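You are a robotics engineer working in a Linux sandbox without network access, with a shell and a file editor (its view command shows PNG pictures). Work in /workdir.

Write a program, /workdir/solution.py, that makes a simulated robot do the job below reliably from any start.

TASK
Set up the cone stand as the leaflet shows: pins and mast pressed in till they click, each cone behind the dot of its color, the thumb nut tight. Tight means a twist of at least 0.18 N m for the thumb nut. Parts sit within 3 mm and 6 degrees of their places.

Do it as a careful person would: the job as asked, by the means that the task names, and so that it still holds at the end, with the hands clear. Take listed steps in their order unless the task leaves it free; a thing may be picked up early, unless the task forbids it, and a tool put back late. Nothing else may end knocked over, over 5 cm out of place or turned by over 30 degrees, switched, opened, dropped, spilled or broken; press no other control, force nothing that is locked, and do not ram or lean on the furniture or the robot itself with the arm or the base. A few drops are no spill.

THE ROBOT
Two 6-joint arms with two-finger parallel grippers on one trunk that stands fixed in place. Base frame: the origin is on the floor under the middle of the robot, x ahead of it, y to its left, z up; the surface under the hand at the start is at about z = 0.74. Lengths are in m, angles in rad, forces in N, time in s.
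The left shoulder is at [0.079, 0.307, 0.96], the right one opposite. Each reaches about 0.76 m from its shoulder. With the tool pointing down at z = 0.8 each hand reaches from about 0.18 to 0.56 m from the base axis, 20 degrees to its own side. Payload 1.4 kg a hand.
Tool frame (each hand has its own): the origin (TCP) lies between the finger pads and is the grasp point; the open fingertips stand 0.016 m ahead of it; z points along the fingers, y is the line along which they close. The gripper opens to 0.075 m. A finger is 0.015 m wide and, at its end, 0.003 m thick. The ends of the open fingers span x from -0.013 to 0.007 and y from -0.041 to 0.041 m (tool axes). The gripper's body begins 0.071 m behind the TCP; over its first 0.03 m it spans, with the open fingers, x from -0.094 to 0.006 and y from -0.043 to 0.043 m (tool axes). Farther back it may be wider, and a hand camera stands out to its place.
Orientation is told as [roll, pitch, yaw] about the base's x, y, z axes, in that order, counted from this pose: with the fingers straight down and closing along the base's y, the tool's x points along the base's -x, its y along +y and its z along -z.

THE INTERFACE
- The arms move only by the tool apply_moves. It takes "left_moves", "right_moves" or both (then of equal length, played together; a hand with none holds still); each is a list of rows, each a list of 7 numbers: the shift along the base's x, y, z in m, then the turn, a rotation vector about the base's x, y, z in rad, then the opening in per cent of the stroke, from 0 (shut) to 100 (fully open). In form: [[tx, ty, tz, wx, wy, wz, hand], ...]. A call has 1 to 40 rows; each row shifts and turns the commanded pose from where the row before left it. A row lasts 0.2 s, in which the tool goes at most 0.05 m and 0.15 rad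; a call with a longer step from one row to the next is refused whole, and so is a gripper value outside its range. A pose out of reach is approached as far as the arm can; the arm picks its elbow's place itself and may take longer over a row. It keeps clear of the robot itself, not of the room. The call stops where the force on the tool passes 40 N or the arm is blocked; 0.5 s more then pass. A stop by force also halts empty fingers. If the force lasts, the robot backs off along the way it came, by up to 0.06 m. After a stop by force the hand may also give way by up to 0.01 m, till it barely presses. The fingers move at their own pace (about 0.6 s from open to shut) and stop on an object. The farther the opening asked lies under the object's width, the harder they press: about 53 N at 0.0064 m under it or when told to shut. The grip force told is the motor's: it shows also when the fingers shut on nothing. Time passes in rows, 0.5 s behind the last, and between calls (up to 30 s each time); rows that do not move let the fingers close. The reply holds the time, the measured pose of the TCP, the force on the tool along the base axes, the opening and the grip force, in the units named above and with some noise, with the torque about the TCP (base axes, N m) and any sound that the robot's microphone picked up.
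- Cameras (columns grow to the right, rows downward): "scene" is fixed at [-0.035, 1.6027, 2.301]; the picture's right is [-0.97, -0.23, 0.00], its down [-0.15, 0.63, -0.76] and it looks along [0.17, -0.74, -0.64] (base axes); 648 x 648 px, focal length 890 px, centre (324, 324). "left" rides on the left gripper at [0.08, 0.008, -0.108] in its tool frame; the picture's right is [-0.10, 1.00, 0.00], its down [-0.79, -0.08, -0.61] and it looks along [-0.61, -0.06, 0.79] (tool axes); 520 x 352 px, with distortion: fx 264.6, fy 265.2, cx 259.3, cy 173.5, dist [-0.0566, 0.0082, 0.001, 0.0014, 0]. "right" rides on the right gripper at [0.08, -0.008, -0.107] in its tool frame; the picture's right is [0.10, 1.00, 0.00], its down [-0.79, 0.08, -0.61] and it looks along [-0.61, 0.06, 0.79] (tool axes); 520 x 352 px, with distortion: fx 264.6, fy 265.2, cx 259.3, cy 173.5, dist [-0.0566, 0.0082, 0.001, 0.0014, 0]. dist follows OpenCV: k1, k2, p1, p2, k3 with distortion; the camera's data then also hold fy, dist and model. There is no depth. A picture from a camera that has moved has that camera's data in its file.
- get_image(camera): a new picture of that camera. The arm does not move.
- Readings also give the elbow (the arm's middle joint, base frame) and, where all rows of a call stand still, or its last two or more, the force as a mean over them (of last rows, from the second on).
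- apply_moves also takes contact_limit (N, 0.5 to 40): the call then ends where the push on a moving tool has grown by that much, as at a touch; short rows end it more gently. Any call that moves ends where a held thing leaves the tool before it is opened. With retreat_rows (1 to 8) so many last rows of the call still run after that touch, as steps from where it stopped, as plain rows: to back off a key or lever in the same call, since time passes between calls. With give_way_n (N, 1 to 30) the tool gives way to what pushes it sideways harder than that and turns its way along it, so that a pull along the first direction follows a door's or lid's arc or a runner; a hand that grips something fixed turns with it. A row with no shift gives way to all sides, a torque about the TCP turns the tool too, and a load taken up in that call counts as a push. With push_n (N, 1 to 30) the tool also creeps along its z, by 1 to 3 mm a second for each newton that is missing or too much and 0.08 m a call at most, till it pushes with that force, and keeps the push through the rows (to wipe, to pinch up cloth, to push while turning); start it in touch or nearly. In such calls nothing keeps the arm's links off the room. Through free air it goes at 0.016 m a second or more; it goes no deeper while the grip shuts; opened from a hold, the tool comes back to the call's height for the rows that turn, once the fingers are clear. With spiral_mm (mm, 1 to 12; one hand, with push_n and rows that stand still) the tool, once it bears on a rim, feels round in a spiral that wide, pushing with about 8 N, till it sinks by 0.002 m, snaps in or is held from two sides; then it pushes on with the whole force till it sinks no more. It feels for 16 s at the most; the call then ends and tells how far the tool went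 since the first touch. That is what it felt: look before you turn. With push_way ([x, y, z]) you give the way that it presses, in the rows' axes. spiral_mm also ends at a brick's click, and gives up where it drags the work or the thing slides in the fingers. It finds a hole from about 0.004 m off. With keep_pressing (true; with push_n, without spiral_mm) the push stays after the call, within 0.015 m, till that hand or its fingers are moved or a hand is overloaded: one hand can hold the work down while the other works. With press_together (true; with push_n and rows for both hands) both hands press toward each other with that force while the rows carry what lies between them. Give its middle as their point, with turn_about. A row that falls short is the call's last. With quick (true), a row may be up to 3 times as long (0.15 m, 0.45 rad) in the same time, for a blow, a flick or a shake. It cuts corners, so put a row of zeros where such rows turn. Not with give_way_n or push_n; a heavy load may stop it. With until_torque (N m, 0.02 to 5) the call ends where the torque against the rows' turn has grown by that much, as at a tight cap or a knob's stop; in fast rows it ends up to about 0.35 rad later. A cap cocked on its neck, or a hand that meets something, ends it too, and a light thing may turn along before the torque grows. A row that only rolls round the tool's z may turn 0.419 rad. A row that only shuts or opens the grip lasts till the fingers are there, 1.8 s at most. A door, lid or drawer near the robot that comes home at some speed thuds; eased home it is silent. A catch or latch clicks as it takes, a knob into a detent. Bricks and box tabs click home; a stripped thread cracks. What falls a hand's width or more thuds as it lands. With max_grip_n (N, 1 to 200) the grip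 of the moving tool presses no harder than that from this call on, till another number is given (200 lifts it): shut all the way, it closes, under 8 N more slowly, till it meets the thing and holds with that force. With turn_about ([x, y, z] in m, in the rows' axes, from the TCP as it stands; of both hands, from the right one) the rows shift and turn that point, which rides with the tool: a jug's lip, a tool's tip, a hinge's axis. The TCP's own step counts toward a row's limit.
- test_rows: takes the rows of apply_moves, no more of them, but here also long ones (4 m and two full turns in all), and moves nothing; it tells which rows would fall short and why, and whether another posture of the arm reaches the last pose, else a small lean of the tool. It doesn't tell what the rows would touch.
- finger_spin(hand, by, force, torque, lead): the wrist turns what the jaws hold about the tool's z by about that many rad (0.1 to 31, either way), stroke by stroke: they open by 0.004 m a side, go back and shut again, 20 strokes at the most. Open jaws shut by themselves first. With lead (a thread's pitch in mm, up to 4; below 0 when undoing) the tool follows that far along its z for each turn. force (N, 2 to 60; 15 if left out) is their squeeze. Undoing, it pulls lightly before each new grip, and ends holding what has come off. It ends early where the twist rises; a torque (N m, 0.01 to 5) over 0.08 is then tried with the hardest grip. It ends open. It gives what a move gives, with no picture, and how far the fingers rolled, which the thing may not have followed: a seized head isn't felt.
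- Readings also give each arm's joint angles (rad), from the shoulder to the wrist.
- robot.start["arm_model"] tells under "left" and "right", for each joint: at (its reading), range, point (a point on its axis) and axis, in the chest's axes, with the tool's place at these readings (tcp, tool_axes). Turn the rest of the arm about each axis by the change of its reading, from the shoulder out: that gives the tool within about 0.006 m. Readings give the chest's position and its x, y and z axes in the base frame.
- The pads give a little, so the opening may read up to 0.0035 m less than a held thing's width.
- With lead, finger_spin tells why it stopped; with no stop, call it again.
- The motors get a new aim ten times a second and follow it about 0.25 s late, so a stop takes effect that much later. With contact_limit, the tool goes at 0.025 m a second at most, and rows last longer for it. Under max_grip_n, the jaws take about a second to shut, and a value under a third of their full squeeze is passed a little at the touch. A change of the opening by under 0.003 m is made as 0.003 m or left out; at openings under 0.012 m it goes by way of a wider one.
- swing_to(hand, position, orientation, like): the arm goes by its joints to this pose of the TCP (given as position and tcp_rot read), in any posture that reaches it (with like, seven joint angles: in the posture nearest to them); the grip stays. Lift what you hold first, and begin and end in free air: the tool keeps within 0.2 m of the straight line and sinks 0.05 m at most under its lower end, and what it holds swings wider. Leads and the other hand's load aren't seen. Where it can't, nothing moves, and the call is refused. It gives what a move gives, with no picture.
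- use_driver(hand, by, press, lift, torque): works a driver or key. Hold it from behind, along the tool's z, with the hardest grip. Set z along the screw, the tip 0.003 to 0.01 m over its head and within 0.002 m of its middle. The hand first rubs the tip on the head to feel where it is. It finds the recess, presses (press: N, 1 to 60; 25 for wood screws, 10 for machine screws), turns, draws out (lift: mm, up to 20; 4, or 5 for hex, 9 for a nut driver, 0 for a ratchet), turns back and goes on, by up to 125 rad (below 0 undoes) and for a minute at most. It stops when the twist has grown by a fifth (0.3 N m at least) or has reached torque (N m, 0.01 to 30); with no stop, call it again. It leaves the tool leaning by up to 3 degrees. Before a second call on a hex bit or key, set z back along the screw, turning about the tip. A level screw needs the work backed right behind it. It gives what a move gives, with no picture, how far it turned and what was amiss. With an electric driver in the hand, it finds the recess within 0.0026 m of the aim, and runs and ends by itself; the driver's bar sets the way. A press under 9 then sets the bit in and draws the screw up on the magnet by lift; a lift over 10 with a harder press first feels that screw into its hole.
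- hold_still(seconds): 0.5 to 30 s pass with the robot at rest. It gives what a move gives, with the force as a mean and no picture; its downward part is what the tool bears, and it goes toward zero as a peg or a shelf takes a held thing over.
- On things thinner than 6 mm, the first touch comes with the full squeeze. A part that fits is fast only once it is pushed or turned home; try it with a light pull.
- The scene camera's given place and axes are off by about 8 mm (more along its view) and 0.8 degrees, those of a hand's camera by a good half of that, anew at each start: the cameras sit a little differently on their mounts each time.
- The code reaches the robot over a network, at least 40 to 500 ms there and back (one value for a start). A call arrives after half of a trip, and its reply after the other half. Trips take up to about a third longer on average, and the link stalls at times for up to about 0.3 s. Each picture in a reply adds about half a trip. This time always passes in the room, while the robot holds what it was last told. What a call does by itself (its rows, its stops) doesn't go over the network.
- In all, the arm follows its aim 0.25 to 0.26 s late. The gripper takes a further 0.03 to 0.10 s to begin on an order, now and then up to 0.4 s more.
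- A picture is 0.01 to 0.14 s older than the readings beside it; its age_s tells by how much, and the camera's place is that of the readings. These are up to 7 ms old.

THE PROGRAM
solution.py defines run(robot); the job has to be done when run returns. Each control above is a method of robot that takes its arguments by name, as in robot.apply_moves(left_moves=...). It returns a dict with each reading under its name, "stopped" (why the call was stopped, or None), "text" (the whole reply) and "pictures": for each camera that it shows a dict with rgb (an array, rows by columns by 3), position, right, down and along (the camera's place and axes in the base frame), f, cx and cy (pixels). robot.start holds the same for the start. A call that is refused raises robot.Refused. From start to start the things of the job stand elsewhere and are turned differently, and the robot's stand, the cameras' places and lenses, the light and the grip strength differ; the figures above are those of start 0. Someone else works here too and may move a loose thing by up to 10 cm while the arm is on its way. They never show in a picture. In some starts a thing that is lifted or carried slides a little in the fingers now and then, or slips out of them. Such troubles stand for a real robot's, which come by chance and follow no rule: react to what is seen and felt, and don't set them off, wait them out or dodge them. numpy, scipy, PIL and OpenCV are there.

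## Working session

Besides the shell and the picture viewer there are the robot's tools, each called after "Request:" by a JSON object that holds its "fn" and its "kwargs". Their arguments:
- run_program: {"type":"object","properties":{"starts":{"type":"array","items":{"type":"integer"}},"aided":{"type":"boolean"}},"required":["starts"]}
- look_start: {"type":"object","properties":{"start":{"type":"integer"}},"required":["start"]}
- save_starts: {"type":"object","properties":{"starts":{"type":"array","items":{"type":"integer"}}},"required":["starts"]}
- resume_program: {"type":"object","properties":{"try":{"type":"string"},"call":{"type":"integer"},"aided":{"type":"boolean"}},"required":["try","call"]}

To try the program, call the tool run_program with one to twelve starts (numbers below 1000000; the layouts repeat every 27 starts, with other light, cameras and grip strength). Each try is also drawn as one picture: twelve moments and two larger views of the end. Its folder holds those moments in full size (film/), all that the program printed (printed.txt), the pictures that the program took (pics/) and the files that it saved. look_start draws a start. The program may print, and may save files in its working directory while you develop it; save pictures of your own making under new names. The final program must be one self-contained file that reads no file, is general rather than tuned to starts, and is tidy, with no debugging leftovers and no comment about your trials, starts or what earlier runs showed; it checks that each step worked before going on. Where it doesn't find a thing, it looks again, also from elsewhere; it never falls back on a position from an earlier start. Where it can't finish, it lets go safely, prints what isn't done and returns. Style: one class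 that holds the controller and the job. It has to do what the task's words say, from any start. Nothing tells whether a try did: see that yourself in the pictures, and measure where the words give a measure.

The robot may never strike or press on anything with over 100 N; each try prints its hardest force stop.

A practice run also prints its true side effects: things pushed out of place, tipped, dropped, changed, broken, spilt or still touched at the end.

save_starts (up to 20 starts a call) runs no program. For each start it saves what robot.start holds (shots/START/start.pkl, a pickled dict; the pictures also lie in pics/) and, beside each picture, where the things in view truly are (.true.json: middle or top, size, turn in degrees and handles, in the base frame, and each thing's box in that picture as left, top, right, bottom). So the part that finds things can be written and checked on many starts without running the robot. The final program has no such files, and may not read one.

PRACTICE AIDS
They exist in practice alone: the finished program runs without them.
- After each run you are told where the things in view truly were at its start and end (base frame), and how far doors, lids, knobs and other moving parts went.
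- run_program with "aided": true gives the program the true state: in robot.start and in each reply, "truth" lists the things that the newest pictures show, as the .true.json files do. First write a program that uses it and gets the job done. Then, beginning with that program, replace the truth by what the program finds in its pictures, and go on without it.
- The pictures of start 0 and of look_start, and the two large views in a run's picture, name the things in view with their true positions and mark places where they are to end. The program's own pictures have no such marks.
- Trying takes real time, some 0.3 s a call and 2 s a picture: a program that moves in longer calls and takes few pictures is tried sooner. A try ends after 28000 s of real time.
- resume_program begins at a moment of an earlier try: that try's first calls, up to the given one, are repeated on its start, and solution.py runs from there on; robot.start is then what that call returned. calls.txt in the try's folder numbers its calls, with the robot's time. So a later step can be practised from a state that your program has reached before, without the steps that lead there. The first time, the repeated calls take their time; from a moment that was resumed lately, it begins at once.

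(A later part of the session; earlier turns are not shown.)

```bash
cd /workdir && cat src/d_ctl.py
```

```text
# ------------------------------------------------------------------------------- controller

TRUNK = [block(shift(0.08), 0.083, 0.46, 0.0, 0.78, 0.856), block(shift(-0.04), 0, 0, 0.07, 0.85, 1.6),
         *[block(shift(0.06, y), 0, 0, 0.06, 0.85, 1.0) for y in (-0.3, 0.3)]]
ROW_SHIFT, ROW_TURN = 0.038, 0.115
SIGHT = np.array([-math.sin(19 * DEG), 0, math.cos(19 * DEG)])   # past the fingers, tool axes
# Views from above as the left hand takes them: x, y, yaw and lean (degrees).
HIGH_VIEWS = [(0.37, 0.12, -15, 20), (0.30, 0.05, -80, 6), (0.30, 0.25, -70, 6), (0.30, 0.44, -65, 6),
              (0.40, 0.30, 0, 24), (0.36, 0.47, 15, 16), (0.30, 0.36, 75, 6), (0.30, 0.17, 60, 6)]
MORE_VIEWS = [(0.28, 0.30, 0, 2), (0.29, 0.10, -30, 3), (0.28, 0.52, 60, 8), (0.42, 0.2, 50, 20),
              (0.42, 0.42, -45, 20), (0.33, 0.0, -10, 14)]
GIVE = 0.35 * MM        # how far the readings sink for each newton that the hand presses with
ORDER = ('pin', 'holder', 'cone', 'mast', 'bar', 'nut')
PITCH, STIFF, TIGHT = 1 * MM, 0.15, 0.26    # of the nut's thread; twists where it bears and where it is tight
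PULSE = np.array([0.35, 0.7, 1, 1, 1, 0.5, 0])       # shares of a push, one a row
ATTEMPTS = 6
TOOL_DOUBT = spread(*[1.2 * MM] * 3, *[0.004] * 3)   # what the calibration leaves open


class ConeStand:
    """Controls both arms and puts the stand together.  A step that fails raises RuntimeError."""

    def __init__(self, robot):
        self.robot = robot
        self.state = np.zeros(39)     # the errors of both arms, then the base's x, y and yaw
        self.doubt = block_diag(arm_doubt(-1), arm_doubt(1), np.eye(3))
        self.hands = [Record(name=name, side=side, span=slice(18 * k, 18 * k + 18), order=100.0,
                             load=None, mount=None, sample=None, cream=None, lag=JOINT_LAG, sag=np.zeros(6), adrift=False)
                      for k, (name, side) in enumerate((('left', -1), ('right', 1)))]
        self.take_readings(robot.start)
        for hand in self.hands:
            hand.aim = hand.read
            hand.mount = inverse(hand.read) @ self.given_camera(robot.start['pictures'][hand.name])
        self.colours = None           # of the base's dots from left to right, once it is found
        self.base, self.rack = Part('base'), Part('rack')
        self.socket = Part('socket', parent=self.base, seat=pose(SOCKET * (1, 1, 0) + UP * BASE_TOP))
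        self.mast = Part('mast', parent=self.rack, seat=RACK_SEATS['mast'][0])
        self.block, self.bar, self.nut = Part('block', parent=self.rack, seat=self.mast.seat), Part('bar'), Part('nut')
        self.parts = [self.base, self.socket, self.rack, self.block,
                      *[Part('pin', parent=self.rack, seat=seat) for seat in RACK_SEATS['pin']],
                      self.mast, *[Part('cone', colour) for colour in SPOTS if colour != 'dark'], self.bar,
                      *[Part('holder') for _ in range(4)], self.nut]
        self.ceiling = TABLE + 0.2    # all that is not yet surveyed is taken to be lower than this
        self.bare = self.tray = None  # maps of the ground
        self.clutter, self.rims = [], []
        self.places = []
        self.clicked, self.stops, self.pulls = False, 0, 0

    def note(self, *words):
        pass

    # ---- readings and commands

    def take_readings(self, reply):
        for hand in self.hands:
            rotation = Rotation.from_euler('xyz', reply[hand.name + '_tcp_rot']).as_matrix()
            hand.read = pose(reply[hand.name + '_position'], rotation @ FINGERS_DOWN)
            hand.q = np.delete(reply[hand.name + '_joint angles'], 2)
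            hand.opening = reply[hand.name + '_opening']
            hand.force = np.array(reply[hand.name + '_ft_force'])
            hand.torque = np.array(reply[hand.name + '_ft_torque'])

    @staticmethod
    def given_camera(picture):
        axes = np.c_[picture['right'], picture['down'], picture['along']]
        return pose(picture['position'], Rotation.from_matrix(axes).as_matrix())

    def other(self, hand):
        return self.hands[hand is self.hands[0]]

    def tool(self, hand, q=None):
        """The tool's true pose, now or at given joint readings."""
        return true_tool(hand.side, self.state[hand.span], hand.q if q is None else q)

    def joints(self, hand, tool):
        return read_joints(hand.side, self.state[hand.span], tool)

    def joints_for(self, hand, tool):
        q = self.joints(hand, tool)
        if joint_room(q) < -0.035:
            raise RuntimeError(f'a pose is out of the {hand.name} arm\'s reach')
        return q

    def send(self, hand, path, quick=False):
        """Commands a row for each set of joint angles, or more where the step would be too long.

        Returns why the arm was stopped, or None.
        """
        aims = [hand.aim]
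        for q in path:
            step = gap(aims[-1], forward(hand.side, np.clip(q, JOINT_LOW + 0.003, JOINT_HIGH - 0.003))[0])
            count = int(max(norm(step[:3]) / 0.049, norm(step[3:]) / 0.148) / (3 if quick else 1)) + 1
            aims += [aims[-1] @ nudge(step * (k + 1) / count) for k in range(count)]
        rows = [[*(place_of(b) - place_of(a)).tolist(), *turn_of(b @ inverse(a)).tolist(), float(hand.order)]
                for a, b in zip(aims, aims[1:])]
        for first in range(0, len(rows), 40):
            stop = self.apply(hand, rows[first:first + 40], aims[min(first + 40, len(rows))], quick=quick)
            if stop:
                return stop
        return None

    def apply(self, hand, rows, aim, **options):
        return self.digest(self.robot.apply_moves(**{hand.name + '_moves': rows}, **options), hand, aim)

    def digest(self, reply, hand, aim):
        """Takes in a move's reply, and returns why it was stopped or None.  A stop resets both arms' aims."""
        self.take_readings(reply)
        self.listen(reply)
        stops = max([self.stops, *map(int, re.findall(r'stops so far: (\d+)', reply['text']))])
        short = 'out of reach' in reply['text']
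        hand.aim = aim
        for each in self.hands if reply['stopped'] or stops > self.stops else [hand] * short:
            each.aim, each.adrift = each.read, True
        self.stops = stops
        return reply['stopped'] or ('out of reach' if short else None)

    def listen(self, reply):
        """Keeps track of whether a part has clicked in, and not popped out again."""
        for row in reply['text'].split('\n'):
            for sound in re.findall('snap|click|pop', row) if row.startswith('heard') else ():
                self.clicked = sound != 'pop'

    def stay(self, hand, rows=1, **options):
        self.apply(hand, [[0.0] * 6 + [float(hand.order)]] * rows, hand.aim, **options)

    def open_to(self, hand, width):
        hand.order = 100 * min(1.0, width / STROKE)
        self.stay(hand)

    def shut(self, hand, force):
        hand.order = 0.0
        self.stay(hand, 3, max_grip_n=force)

    def aimed_joints(self, hand):
        q = backward(hand.side, hand.aim)
        return hand.q if q is None else q

    def leg(self, hand, start, end, pace=1.0):
        """Joint angles, one set a row, along a straight line in joint space."""
        frames = [forward(hand.side, q)[0] for q in np.linspace(start, end, 9)]
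        steps = np.array([gap(a, b) for a, b in zip(frames, frames[1:])])
        rows = 8 * max(norm(steps[:, :3]).max() / ROW_SHIFT, norm(steps[:, 3:]).max() / ROW_TURN)
        return list(np.linspace(start, end, int(rows / pace) + 2)[1:])

    def straight(self, hand, start, end, step):
        """Joint angles, one set a row, along a straight line of the tool."""
        move, twist = place_of(end) - place_of(start), turn_of(end @ inverse(start))
        count = int(max(norm(move) / step, norm(twist) / (3 * step))) + 1
        return [self.joints_for(hand, pose(place_of(start) + share * move, turn(share * twist) @ start[:3, :3]))
                for share in np.linspace(0, 1, count + 1)[1:]]

    def droop(self, hand, q):
        """How far the joints hang behind their command, by the arm's own sag and by its load."""
        if hand.load is None:
            return hand.sag
        return hand.sag + lead_for(hand.side, q, place_of(forward(hand.side, q)[0]), UP * GRIPS[hand.load.kind].weight)

    def follow(self, hand, path, pushes=None, quick=False):
        """Takes the joints along a path, with the command ahead of them by their lag and their droop.

        Both are learnt in free air.  In touch with something, pushes gives each row's further lead.
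        """
        lead, aims = np.clip(self.aimed_joints(hand) - hand.q - self.droop(hand, hand.q), -hand.lag, hand.lag), []
        for before, q in zip([hand.q] + path, path):
            lead = np.clip(lead + 8 * (q - before), -hand.lag, hand.lag)
            aims.append(q + lead + self.droop(hand, q))
        distance = norm(path[-1] - hand.q)
        stop = self.send(hand, aims if pushes is None else np.add(aims, pushes), quick)
        self.check_hold(hand)
        if pushes is None:
            if stop:
                raise RuntimeError(f'the {hand.name} arm was stopped ({stop})')
            miss = np.clip(path[-1] - hand.q, -0.03, 0.03) * (abs(lead) == hand.lag)
            hand.sag = np.clip(hand.sag + (0.7 if distance > 0.4 else 0.5) * miss, -0.05, 0.05)
            hand.lag = np.clip(hand.lag + 0.1 * miss * np.sign(lead), 0.5 * JOINT_LAG, 1.6 * JOINT_LAG)

    def slide(self, hand, goal, step=0.012):
        """Moves the tool straight to a pose in free air."""
        self.follow(hand, self.straight(hand, self.tool(hand), goal, step))

    def stroke(self, hand, goal):
        """Lifts the tool and lowers it to a pose, every joint from the same side each time."""
        q, top = self.joints_for(hand, goal), shift(z=0.007) @ goal
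        way = self.joints_for(hand, top) - q
        way = np.where(abs(way) > 0.004, np.sign(way), 1) * np.maximum(abs(way), 0.008)
        rise = shift(z=max(0.0, top[2, 3] - self.tool(hand)[2, 3])) @ self.tool(hand)
        self.follow(hand, self.straight(hand, self.tool(hand), rise, 0.006) + self.straight(hand, rise, top, 0.012)[:-1]
                    + [q + share * way for share in (1, 1, 0.6, 0.25, 0)])

    def bear(self, hand, goal, point, forces, wiggle=0.0, quick=False):
        """Moves toward a pose while a point in the tool's frame pushes with one force a row."""
        path = self.straight(hand, self.tool(hand), goal, 0.006)
        path += path[-1:] * (len(forces) - len(path))
        forces = [forces[0]] * (len(path) - len(forces)) + list(forces)
        self.follow(hand, path, [lead_for(hand.side, path[-1], carry(goal, point), force)
                                 + wiggle * hand.lag * (1, 1, -1, 1, 1, 1) * (-1) ** k * (k < len(path) - 1)
                                 for k, force in enumerate(forces)], quick)

    # ---- paths

    def part_blocks(self, without=()):
        """All parts that are known and not held."""
        return [piece for part in self.parts if part.frame is not None and part.hand is None
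                and part not in without for piece in blocks_of(part)]

    def blocks(self, without=()):
        return TRUNK + self.clutter + self.part_blocks(without)

    def gauge(self, hand, others=None):
        """A function that tells the room round an arm at given joint angles.

        It counts the table, all known things, and the other arm now or at other joint angles.
        """
        other = self.other(hand)
        others = [other.q] if others is None else others
        blocks = np.array(self.blocks() + [floor(self.ceiling)])
        body = np.vstack([self.balls(other, q) for q in others])
        limbs = np.vstack([limb_balls(other.side, q) for q in others])

        def room(q):
            balls = self.balls(hand, q)
            return min(clearance(balls, blocks), apart(balls, body), apart(limb_balls(hand.side, q), limbs))

        return room

    def balls(self, hand, q, opening=None, load=True):
        """Balls that fill the hand, its load and the forearm; the fingers come first."""
        errors = self.state[hand.span]
        flange, places, _ = forward(hand.side, q + joint_errors(errors, q))
        own = hand_balls(hand.opening if opening is None else opening)
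        if load and hand.load is not None:
            own = np.vstack([own, balls_at(hand.load.grip, BALLS[hand.load.kind])])
        arm = np.c_[np.linspace(places[2], places[3], 5), np.full(5, 0.045)]
        return np.vstack([balls_at(flange @ nudge(errors[9:15]), own), arm]) + (*errors[15:], 0)

    def route(self, hand, start, goal):
        """Joint-space corners of a path that keeps clear of all known things, or None."""
        room_at = self.gauge(hand)
        ends = [(self.balls(hand, q), room_at(q)) for q in (start, goal)]

        def travelled(a, b):
            return norm(a[:, :3] - b[:, :3]).max()

        def clear(a, b):
            count = int(travelled(self.balls(hand, a), self.balls(hand, b)) / 0.015) + 2
            for share in sorted(np.linspace(0, 1, count), key=lambda s: abs(s - 0.5)):
                balls = self.balls(hand, a + share * (b - a))
                need = min(0.025, *[room - 0.002 + 0.1 * travelled(balls, end) for end, room in ends])
                if room_at(a + share * (b - a)) < need:
                    return False
            return True

        def ways_out(q):
            tool = self.tool(hand, q)
            outward = unit((place_of(tool) - shoulder(hand.side)) * (1, 1, 0))
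            corners = [self.joints(hand, pose(place_of(tool) + up * UP - back * outward,
                                              turn(lean * np.cross(outward, UP)) @ tool[:3, :3]))
                       for up in (0.04, 0.09, 0.15, 0.22) for back in (-0.06, 0.0, 0.05, 0.12)
                       for lean in (0.0, 0.4)]
            return [q] + [c for c in corners if joint_room(c) > 0.03 and clear(q, c)]

        if clear(start, goal):
            return [goal]
        pairs = [(a, b) for ups in [ways_out(goal)] for a in ways_out(start) for b in ups]
        for a, b in sorted(pairs, key=lambda p: norm(p[0] - start) + norm(p[1] - p[0]) + norm(goal - p[1])):
            if clear(a, b):
                return [q for q in (a, b) if q is not start and q is not goal] + [goal]
        return None

    def travel(self, hand, goal):
        """Takes the tool to a pose through free air, by way of its rest if there is no shorter path."""
        end, rest = self.joints_for(hand, goal), self.joints_for(hand, rest_pose(hand.side))
        corners, path = self.route(hand, hand.q, end), []
        if corners is None:
            legs = self.route(hand, hand.q, rest), self.route(hand, rest, end)
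            if None in legs:
                raise RuntimeError(f'no clear path for the {hand.name} arm')
            corners = legs[0] + legs[1]
        for a, b in zip([hand.q] + corners, corners):
            path += self.leg(hand, a, b, 0.85 if hand.load else 1.0) + [b]
        self.follow(hand, path)
        if hand.adrift:
            self.anchor(hand, end)

    def anchor(self, hand, q):
        """After a stop the commanded pose is only roughly known.  In free air, this sets it anew."""
        aim = forward(hand.side, q + self.droop(hand, q) - hand.sag)[0]
        angles = Rotation.from_matrix(aim[:3, :3] @ FINGERS_DOWN).as_euler('xyz')
        try:
            reply = self.robot.swing_to(hand=hand.name, position=place_of(aim).tolist(), orientation=angles.tolist(),
                                        like=np.insert(q, 2, 0).tolist())
        except self.robot.Refused:
            return
        hand.sag, hand.adrift = np.zeros(6), False
        self.digest(reply, hand, aim)

    def park(self, hand):
        if norm(place_of(self.tool(hand) - rest_pose(hand.side))) > 0.04:
            self.travel(hand, rest_pose(hand.side))

    # ---- cameras and calibration

    def look(self, hand):
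        """A picture of a hand's camera, with the grippers marked as hiding what is behind them."""
        reply = self.robot.get_image(camera=hand.name)
        self.listen(reply)
        shot = make_shot(reply['pictures'][hand.name], self.tool(hand) @ hand.mount)
        other = self.other(hand)
        shot.hand, shot.q, shot.opening, shot.other = hand, hand.q, hand.opening, (other, other.q, other.opening)
        self.mark_gripper(shot)
        return shot

    def mark_gripper(self, shot):
        shot.camera = self.tool(shot.hand, shot.q) @ shot.hand.mount
        shot.hidden[:] = 0
        for hand, q, opening in ((shot.hand, shot.q, shot.opening), shot.other):
            for piece in gripper_pieces(opening):
                corners = carry(self.tool(hand, q), piece)
                if hand is shot.hand or carry(inverse(shot.camera), corners)[:, 2].min() > 0.03:
                    cover(shot.hidden, shot, corners)

    def tie_camera(self, shot):
        """Finds the open fingers in a picture and so the camera's place on the hand."""
        hand, outline = shot.hand, finger_outline(shot.hand.side)
        view = shot, np.zeros_like(shot.hidden)
        start = best_shift([view], [self.tool(hand, shot.q)], outline, grid(MM, 0.015, 0.015, 0.015))
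        fit = fit_outline(view, outline, start, spread(*[0.005] * 3, *[0.006] * 3))
        if fit.share > 0.7:
            hand.mount, hand.sample = inverse(fit.frame) @ shot.camera, shot
            self.mark_gripper(shot)

    def put(self, part, frame):
        """Notes where a part is, and with it all that sits in it."""
        part.frame = frame
        if frame is not None:
            part.last = place_of(frame)
        for child in self.parts:
            if child.parent is part:
                self.put(child, None if frame is None else frame @ child.seat)

    def lodge(self, part, place, height):
        """Notes that a part rests at a place, so far above its seat."""
        part.parent, part.seat = place.parent, place.seat @ shift(z=height)
        self.put(part, place_frame(place) @ shift(z=height))

    def forget(self, part):
        """Notes that a part, or the rack that holds it, is not where it was."""
        if part.parent is self.rack:
            part = self.rack
        self.put(part, part.frame)
        self.put(part, None)
        part.parent = part.place = None
        part.done = False

    def masked(self, shot, subject=None):
        """The shot's mask with the known parts added that may hide the subject (None: any)."""
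        hidden, eye = shot.hidden.copy(), place_of(shot.camera)
        for part in self.parts:
            if part.frame is None or part in (subject, self.base, self.socket):
                continue
            frame = self.tool(part.hand) @ part.grip if part.hand else part.frame
            corners = carry(frame, HULLS[part.kind])
            if subject is not None and not part.hand and part.parent is not subject and (
                    corners[:, 2].max() < subject.frame[2, 3] + 0.008 or part is subject.parent
                    or norm(frame[:2, 3] - eye[:2]) > norm(subject.frame[:2, 3] - eye[:2]) - 0.01):
                continue
            if carry(inverse(shot.camera), corners)[:, 2].min() > 0.01:
                cover(hidden, shot, corners, 3)
        return hidden

    def see_base(self, shot):
        """The base's pose as this picture shows it, or None.  It also improves the calibration."""
        view, fit = (shot, self.masked(shot)), None
        if self.colours:
            start = best_shift([view], [self.base.frame], base_outline, grid(MM, 0.008, 0.008, 0))
            fit = fit_outline(view, base_outline, start, spread(0.004, 0.004, 0.002, 0.006, 0.006, 0.02))
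        if fit is None or fit.share < 0.75 or fit.hits < 60:
            found = find_base(shot, self.colours)
            if found is None:
                return None
            if self.colours is None:
                self.state[-3:] = *found.frame[:2, 3], heading(found.frame)
            fit = fit_outline(view, base_outline, found.frame, spread(*[0.008] * 3, *[0.03] * 3))
            if fit.share < 0.65 or fit.hits < 60:
                return None
            self.colours = found.colours
        seen = inverse(shot.camera) @ fit.frame
        self.learn(shot, seen, fit.doubt)
        self.mark_gripper(shot)
        pixels = project(shot, carry(shot.camera @ seen, PLAIN))
        plain = in_view(shot, pixels, view[1])
        if plain.sum() > 8:
            cream = np.median(sample(shot.smooth, pixels)[plain], 0)
            shot.hand.cream = cream if shot.hand.cream is None else 0.8 * shot.hand.cream + 0.2 * cream
        return shot.camera @ seen

    def learn(self, shot, seen, noise):
        """Kalman update of the arm's errors and the base's place from one sight of the base."""
        hand = shot.hand

        def miss(state):
            camera = true_tool(hand.side, state[hand.span], shot.q) @ hand.mount
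            return gap(seen, inverse(camera) @ on_table(*state[-3:]))

        lever = transport(inverse(hand.mount @ seen))
        noise = 3 * noise + lever @ spread(*[0.7 * MM] * 3, *[0.003] * 3) @ lever.T
        for drift in (0.1 * MM, 0.05):
            doubt = self.doubt + spread(*[0] * 36, drift, drift, 5 * drift)
            state = self.state
            for _ in range(3):
                off = miss(state)
                slopes = np.array([miss(state + 1e-5 * axis) - off for axis in np.eye(39)]).T / 1e-5
                surprise = off + slopes @ (self.state - state)
                weight = np.linalg.inv(slopes @ doubt @ slopes.T + noise)
                gain = doubt @ slopes.T @ weight
                state = self.state - gain @ surprise
            if surprise @ weight @ surprise < 25:
                self.state, self.doubt = state, doubt - gain @ slopes @ doubt
                break
        self.put(self.base, on_table(*self.state[-3:]))

    def view_poses(self, hand, target, distances, leans, turns, others=None):
        """Clear and reachable tool poses whose camera sees the target past the fingers."""
        room_at, away = self.gauge(hand, others), target - shoulder(hand.side)
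        for distance, lean, angle in itertools.product(distances, leans, turns):
            tool = hand_pose(target, math.atan2(away[1], away[0]) + angle * DEG, lean * DEG)
            tool = tool @ pose(-place_of(hand.mount) - distance * SIGHT)
            q = self.joints(hand, tool)
            if joint_room(q) > 0.06 and room_at(q) > 0.025:
                yield tool

    def foresee(self, hand, tool, others):
        """A shot from a pose, only to tell what the fingers and the other hand at given joint angles would hide."""
        shot, other = copy.copy(hand.sample), self.other(hand)
        shot.hand, shot.q, shot.opening, shot.other = hand, self.joints(hand, tool), STROKE, (other, others, other.opening)
        shot.hidden = shot.hidden.copy()
        self.mark_gripper(shot)
        return shot

    def high_view(self, hand, x, y, yaw, lean):
        """A picture from above everything; y and yaw are given as for the left hand."""
        self.travel(hand, hand_pose((x, -hand.side * y, 1.0), -hand.side * yaw * DEG, lean * DEG))
        return self.look(hand)

    def seek_base(self, hand):
        """Looks for the base from above; at first this also ties the camera to the open fingers."""
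        self.park(self.other(hand))
        for view in ((0.34, 0.1, -20, 12), (0.28, 0.1, -20, 2), (0.37, 0.1, -20, 24), (0.35, 0.0, -20, 16),
                     (0.27, 0.0, -10, 8), (0.3, 0.2, -45, 10)):
            shot = self.high_view(hand, *view)
            if hand.sample is None:
                self.tie_camera(shot)
            if hand.sample and self.see_base(shot) is not None:
                return
        raise RuntimeError(f'the {hand.name} camera does not find the base')

    def calibrate(self, hand, distances, count):
        """Looks at the base from several sides, and returns the shots."""
        views = [(tool, self.joints(hand, tool)) for tool in self.view_poses(
            hand, carry(self.base.frame, (-0.01, 0, BASE_TOP)), distances, (-5, 8, 20, 32), range(-60, 61, 20))]
        shots, used = [], []
        while views and len(shots) < count and len(used) < 2 * count:
            used.append(hand.q)
            self.travel(hand, max(views, key=lambda view: norm(np.array(used) - view[1]).min())[0])
            shot = self.look(hand)
            if self.see_base(shot) is not None:
                shots.append(shot)
        return shots
```

```bash
cd /workdir && cat src/e_see.py
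```

```text
    # ---- finding the parts

    def survey(self):
        """Calibrates both arms, maps the ground and finds all parts."""
        for hand in self.hands:
            self.slide(hand, shift(z=1.01 - self.tool(hand)[2, 3]) @ self.tool(hand), 0.03)
        shots = []
        for hand in self.hands:
            self.seek_base(hand)
            shots += self.calibrate(hand, (0.36, 0.42, 0.48), 3)
            for view in HIGH_VIEWS:
                shots.append(self.high_view(hand, *view))
                self.see_base(shots[-1])
        self.study(shots)
        self.find_lost()
        self.places, self.ceiling = self.all_places(), TRAY
        for hand in self.hands[::-1]:
            self.park(self.other(hand))
            self.calibrate(hand, (0.2, 0.25), 3)

    def study(self, shots):
        for shot in shots:
            self.mark_gripper(shot)
        for part in self.lost():
            self.identify(part, shots)
        colours = ground_colours([(shot, self.masked(shot)) for shot in shots])
        trays, self.bare, self.tray = ground_map(colours, self.base.frame)
        self.rims = [floor(TABLE - 0.01)] + [rim for tray in trays for rim in rim_blocks(tray)]
        self.clutter = clutter_blocks(self.bare | self.tray, self.base.frame[0, 3] + 0.12)

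    def lost(self):
        return [part for part in self.parts if part.frame is None and part.parent is None]

    def find_lost(self):
        """Looks from above for the parts whose places are not known, nearest views first."""
        if not self.lost():
            return
        near, shots = self.lost()[0].last, []

        def distance(hand, view):
            x, y, yaw, lean = view
            ahead = 0.35 * math.tan((lean + 19) * DEG) - 0.1
            return math.hypot(x + ahead * math.cos(yaw * DEG) - near[0],
                              y + ahead * math.sin(yaw * DEG) + hand.side * near[1])

        for hand, view in sorted(itertools.product(self.hands, HIGH_VIEWS + MORE_VIEWS),
                                 key=lambda pair: distance(*pair))[:16]:
            self.park(self.other(hand))
            shots.append(self.high_view(hand, *view))
            if len(shots) % 2 == 0:
                for part in self.lost():
                    self.identify(part, shots[-6:])
                if not self.lost():
                    return
        raise RuntimeError(f'the {self.lost()[0].kind} is not found')

    def identify(self, part, shots):
        """Searches some shots for a lost part: on the whole table and, once it was handled, in the seats for it."""
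        views, places, best, last = [(shot, self.masked(shot)) for shot in shots], [], (0.5, None, None), part.last
        if part.moves:
            places = [place for place in self.free_places(part.kind) if place.colour == part.colour] + self.rack_places(part)
        if part.kind in SECTIONS:
            frames = likely_places(views, part.kind, part.colour or SECTIONS[part.kind][0], 4)
            places += [new_place(part.kind, None, frame) for frame in frames]
        for place in places:
            if best[0] < 0.75 and (place.parent is None or place.parent.frame is not None):
                part.parent, part.frame = place.parent, place_frame(place)
                fit = self.fit_resting(part, shots, 0.012 if place.parent is None else 0.002)
                if fit is not None and (share := fit.share - 0.15 * (place.parent is not None)) > best[0]:
                    best = share, place, fit.frame
        part.parent, part.frame, part.last = None, None, last
        _, place, frame = best
        if place is not None and place.parent is None:
            self.put(part, frame)
        elif place is not None:
            self.lodge(part, place, place.free)
            part.place = None if place.parent is self.rack else place

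    def rack_places(self, part):
        """The rack's empty seats for a part."""
        taken = [place_of(other.seat) for other in self.parts if other.kind == part.kind and other.parent is self.rack]
        return [new_place(part.kind, self.rack, seat, SUNK[part.kind, 'rack'], 0, 8, 1, 1.0)
                for seat in RACK_SEATS.get(part.kind, ()) if all(norm(place_of(seat) - other) > 0.02 for other in taken)]

    def fit_resting(self, part, shots, reach):
        """Fits a part that is not held in its three best shots; None if none shows enough of it."""
        outline = outline_of(part)
        views = [(shot, self.masked(shot, part)) for shot in shots]
        sights = [sight_of(*view, outline, part.frame) for view in views]
        views = [views[k] for k in np.argsort(sights)[-3:] if sights[k] > max(12, 0.3 * max(sights))]
        if not views:
            return None
        tilt = 0.15 if part.parent is None and part.kind in ('holder', 'bar', 'nut') else 0.015
        middle = shift(z=SHAPES[part.kind][-1][-1] * MM / 2)
        starts = [part.frame @ middle @ pose(rotation=turn((0, roll, 0))) @ inverse(middle)
                  for roll in ((0, -0.4, 0.4) if part.kind == 'bar' and part.parent is None else (0,))]
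        offsets = grid(max(0.7 * MM, reach / 10), reach, reach, 0)
        doubt = spread(*np.minimum((0.005, 0.005, 0.003), 0.7 * reach), tilt, tilt, 0.06 if part.parent is None else 0.002)
        return max((fuse([match(view, outline, start, offsets, doubt) for view in views]) for start in starts),
                   key=lambda fit: fit.share)

    def relocate(self, part, shot, reach):
        """Refits a part near where it was, and tells whether it is there; None if it is hidden.

        A slim part shows its distance badly, so what it stands in is fitted first.
        """
        if part.parent is self.rack and part.kind in RACK_SEATS:
            stand = self.block if part is self.mast else self.rack
            fit = self.fit_resting(stand, [shot], reach)
            self.note(fit.share if fit else 0)
            if fit is not None and fit.share > 0.5:
                self.put(self.rack, fit.frame @ inverse(stand.frame) @ self.rack.frame)
                reach = 0.0015
        fit = self.fit_resting(part, [shot], reach)
        if fit is None:
            return None
        if fit.share > 0.45 and not part.place:
            self.put(part, fit.frame)
        return bool(fit.share > 0.45)

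    def check_surroundings(self, shot):
        """Raises if a loose part that should show in a shot has been moved."""
        moved = []
        for part in self.parts:
            if part.kind not in SECTIONS or part.frame is None or part.parent or part.hand:
                continue
            if not 0.03 < carry(inverse(shot.camera), place_of(part.frame))[2] < 0.35:
                continue
            _, pixels, normals, _ = trace(shot, part.frame, outline_of(part))
            pixels = pixels - 5 * normals
            seen = in_view(shot, pixels, self.masked(shot, part))
            if seen.sum() > 25 and seen.mean() > 0.4:
                tinted = sample(tint_mask(shot, part.colour or SECTIONS[part.kind][0]), pixels)[seen].mean()
                if tinted < 0.35 and self.relocate(part, shot, 0.012) is False:
                    moved.append(part)
        for part in moved:
            self.forget(part)
        if moved:
            raise RuntimeError(f'the {moved[0].kind} has been moved')

    # ---- measuring a held part

    def landmarks(self, shot, subject, lever):
        """Sights of the base and of the other parts fixed to it; lever(frame) gives their levers."""
        sights = [sighting(shot, self.masked(shot), base_outline, self.base.frame, lever(self.base.frame))]
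        done = [part for part in self.parts if part.done]
        for part in done:
            covered = any(other.kind == 'cone' and norm(other.frame[:2, 3] - part.frame[:2, 3]) < 0.01 for other in done)
            if part.kind in ('pin', 'mast', 'bar') and part is not subject and not covered:
                sights.append(sighting(shot, self.masked(shot, part), outline_of(part), part.frame, lever(part.frame)))
        return [sight for sight in sights if sight_of(shot, sight.hidden, sight.outline, sight.frame) > 1]

    def fit_against_stand(self, part, frame, doubt, shots, outline):
        """Fits a part along with the stand in some shots, whose cameras are each a little off.

        The unknowns are six-vectors: the part's move, then each shot's tool's error.  A held part
        shares the error of the last shot, which is its own hand's.
        """
        count, tools = len(shots), [self.tool(shot.hand, shot.q) for shot in shots]

        def lever(index, at, by):
            return np.kron(np.eye(count + 1)[index], transport(inverse(at) @ by))

        own = lever(0, frame, frame)
        whole = own + lever(count, frame, tools[-1]) if part.hand else own
        sights, marks = [], []
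        for k, (shot, tool) in enumerate(zip(shots, tools), 1):
            hidden = shot.hidden if shot.hand is part.hand else self.masked(shot, part)
            sights.append(sighting(shot, hidden, outline, frame, whole - lever(k, frame, tool)))
            marks += self.landmarks(shot, part, lambda at: -lever(k, at, tool))
        step, after = adjust(sights + marks, block_diag(doubt, *[TOOL_DOUBT] * count))
        return Record(frame=frame @ nudge(whole @ step), step=step[:6], doubt=after[:6, :6], marks=marks,
                      shares=[sight.share for sight in sights if sight.count > 12] or [0.0])

    def fit_held(self, part, shots, outline):
        """Fits a held part where it was held, and also seeks it as having slid or turned in the fingers."""
        tool, lever, slim = self.tool(part.hand), transport(inverse(part.hold)), part.kind in RACK_SEATS
        roll, pitch = (0.01, 0.03) if slim else (0.04, 0.05)
        loose = lever @ spread(0.002, 0.001, 0.003, roll, pitch, roll) @ lever.T
        start = tool @ part.hold
        fit = self.fit_against_stand(part, start, loose if part.doubt is None else part.doubt + 0.1 * loose, shots, outline)
        if slim or min(fit.shares) < 0.8:
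            frames = [tool @ pose(rotation=turn((0, angle * DEG, 0))) @ part.hold for angle in range(-24, 25, 2)]
            axis = fit.frame[:3, 2]
            offsets = np.array([aside * np.cross(tool[:3, 1], axis) + along * axis for aside in range(-6, 7)
                                for along in np.arange(-45 if slim else -18, 18.1, 1.5)]) * MM
            views = [(shot, shot.hidden if shot.hand is part.hand else self.masked(shot, part)) for shot in shots]
            slid = best_shift(views, frames, outline, offsets)
            wide = self.fit_against_stand(part, slid, loose, shots, outline)
            self.note('   wide', np.round(fit.shares, 2).tolist(), np.round(wide.shares, 2).tolist(), gap(fit.frame, wide.frame) * ((1000,) * 3 + (57,) * 3))
            margin = 0.04 if slim and gap(fit.frame, wide.frame)[2] < -8 * MM else 0.1
            if np.mean(wide.shares) > np.mean(fit.shares) + margin:
                fit, start = wide, slid
        if max(fit.shares) > 0.6:
            part.hold = inverse(tool) @ start @ nudge(fit.step)
            part.doubt = 2 * fit.doubt if len(shots) > 1 else part.doubt
        return fit

    def measure(self, part, place=None, lookouts=(), most=1):
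        """Measures a held part against its place, with its own camera and from the nearest lookouts."""
        hand, witness, shots, sunk = part.hand, self.other(part.hand), [], -1
        for lookout in sorted(lookouts, key=lambda tool: norm(gap(self.tool(witness), tool)))[:most]:
            if norm(gap(self.tool(witness), lookout)[:3]) > 0.02:
                self.travel(witness, lookout)
            shots.append(self.look(witness))
        self.check_hold(hand)
        shots.append(self.look(hand))
        if place is not None and place.parent is not None:
            for shot in shots:
                self.see_base(shot)
            for shot in shots:
                self.mark_gripper(shot)
            if part.kind in RACK_SEATS:
                sunk = place.entry - self.height(part, place)
        part.frame = self.tool(hand) @ part.grip
        fit = self.fit_held(part, shots, outline_of(part, sunk))
        count, hits = sum(mark.count for mark in fit.marks), sum(mark.hits for mark in fit.marks)
        self.note('measure', part.kind, np.round(fit.shares, 2).tolist(), f'marks {hits}/{count}', 'grip', gap(part.frame, fit.frame) * ((1000,) * 3 + (57,) * 3))
        if place is not None and place.parent is not None and count > 60 and hits < 0.4 * count:
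            raise RuntimeError('the stand does not show where it was')
        if max(fit.shares) < 0.4:
            raise RuntimeError(f'the {part.kind} does not show in the fingers')
        part.frame, part.grip = fit.frame, inverse(self.tool(hand)) @ fit.frame

    def lookouts(self, part, place, seated):
        """Poses for the other hand from which its camera sees a held part, its place and the base."""
        if not place.lookouts:
            return []
        hand, witness = part.hand, self.other(part.hand)
        meeting = carry(place_frame(place), UP * place.entry)
        target = meeting - UP * min(0.08, 0.45 * max(0.0, meeting[2] - TABLE - 0.09))
        hover = self.joints_for(hand, shift(z=place.entry + 3 * MM) @ seated)
        arm = [hand.q, hover] + [self.joints_for(hand, tool) for tool in (seated, seated @ shift(z=-0.05))]
        blocks = self.part_blocks([self.base, self.socket, place.parent, self.mast])
        balls, options = self.balls(hand, hover, load=part is self.bar), []
        self.open_to(witness, STROKE)
        for tool in self.view_poses(witness, target, (0.19, 0.23, 0.27, 0.32, 0.38), (5, 17, 28, 38, 46),
                                    range(-90, 91, 10), arm):
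            eye = place_of(tool @ witness.mount)
            ray = np.c_[np.linspace(target, eye, 36)[2:29], np.zeros(27)]
            if min(clearance(ray, blocks), apart(ray, balls)) > 0.004:
                way, shot = unit(eye - meeting), self.foresee(witness, tool, hover)
                base, held = (in_view(shot, trace(shot, *subject)[1]) for subject in (
                    (self.base.frame, base_outline), (self.tool(hand, hover) @ part.grip, OUTLINES[part.kind])))
                shown = 0.2 * (base.mean() + held.mean()) + 0.4 * min(1.0, held.sum() / 25)
                options.append(Record(tool=tool, way=way, cost=norm(eye - meeting) + 0.3 * way[2] - shown, n=held.sum()))
        own = [unit(carry(self.tool(hand, hover), place_of(hand.mount)) - meeting)] * (place.lookouts == 1)

        def worth(chosen):
            ways = itertools.combinations(own + [option.way for option in chosen], 2)
            return min([0.8] + [norm(np.cross(a, b)) for a, b in ways]) - sum(option.cost for option in chosen)

        while True:
            best = max(itertools.combinations(options, min(place.lookouts, len(options))), key=worth)
            barred = [option.way for option in best
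                      if self.route(witness, witness.q, self.joints(witness, option.tool)) is None]
            if not barred:
                self.note('  shown', [option.n for option in best], max([option.n for option in options], default=0))
            if not barred:
                return [option.tool for option in best]
            options = [option for option in options if norm(option.way - barred[0]) > 0.1]
```

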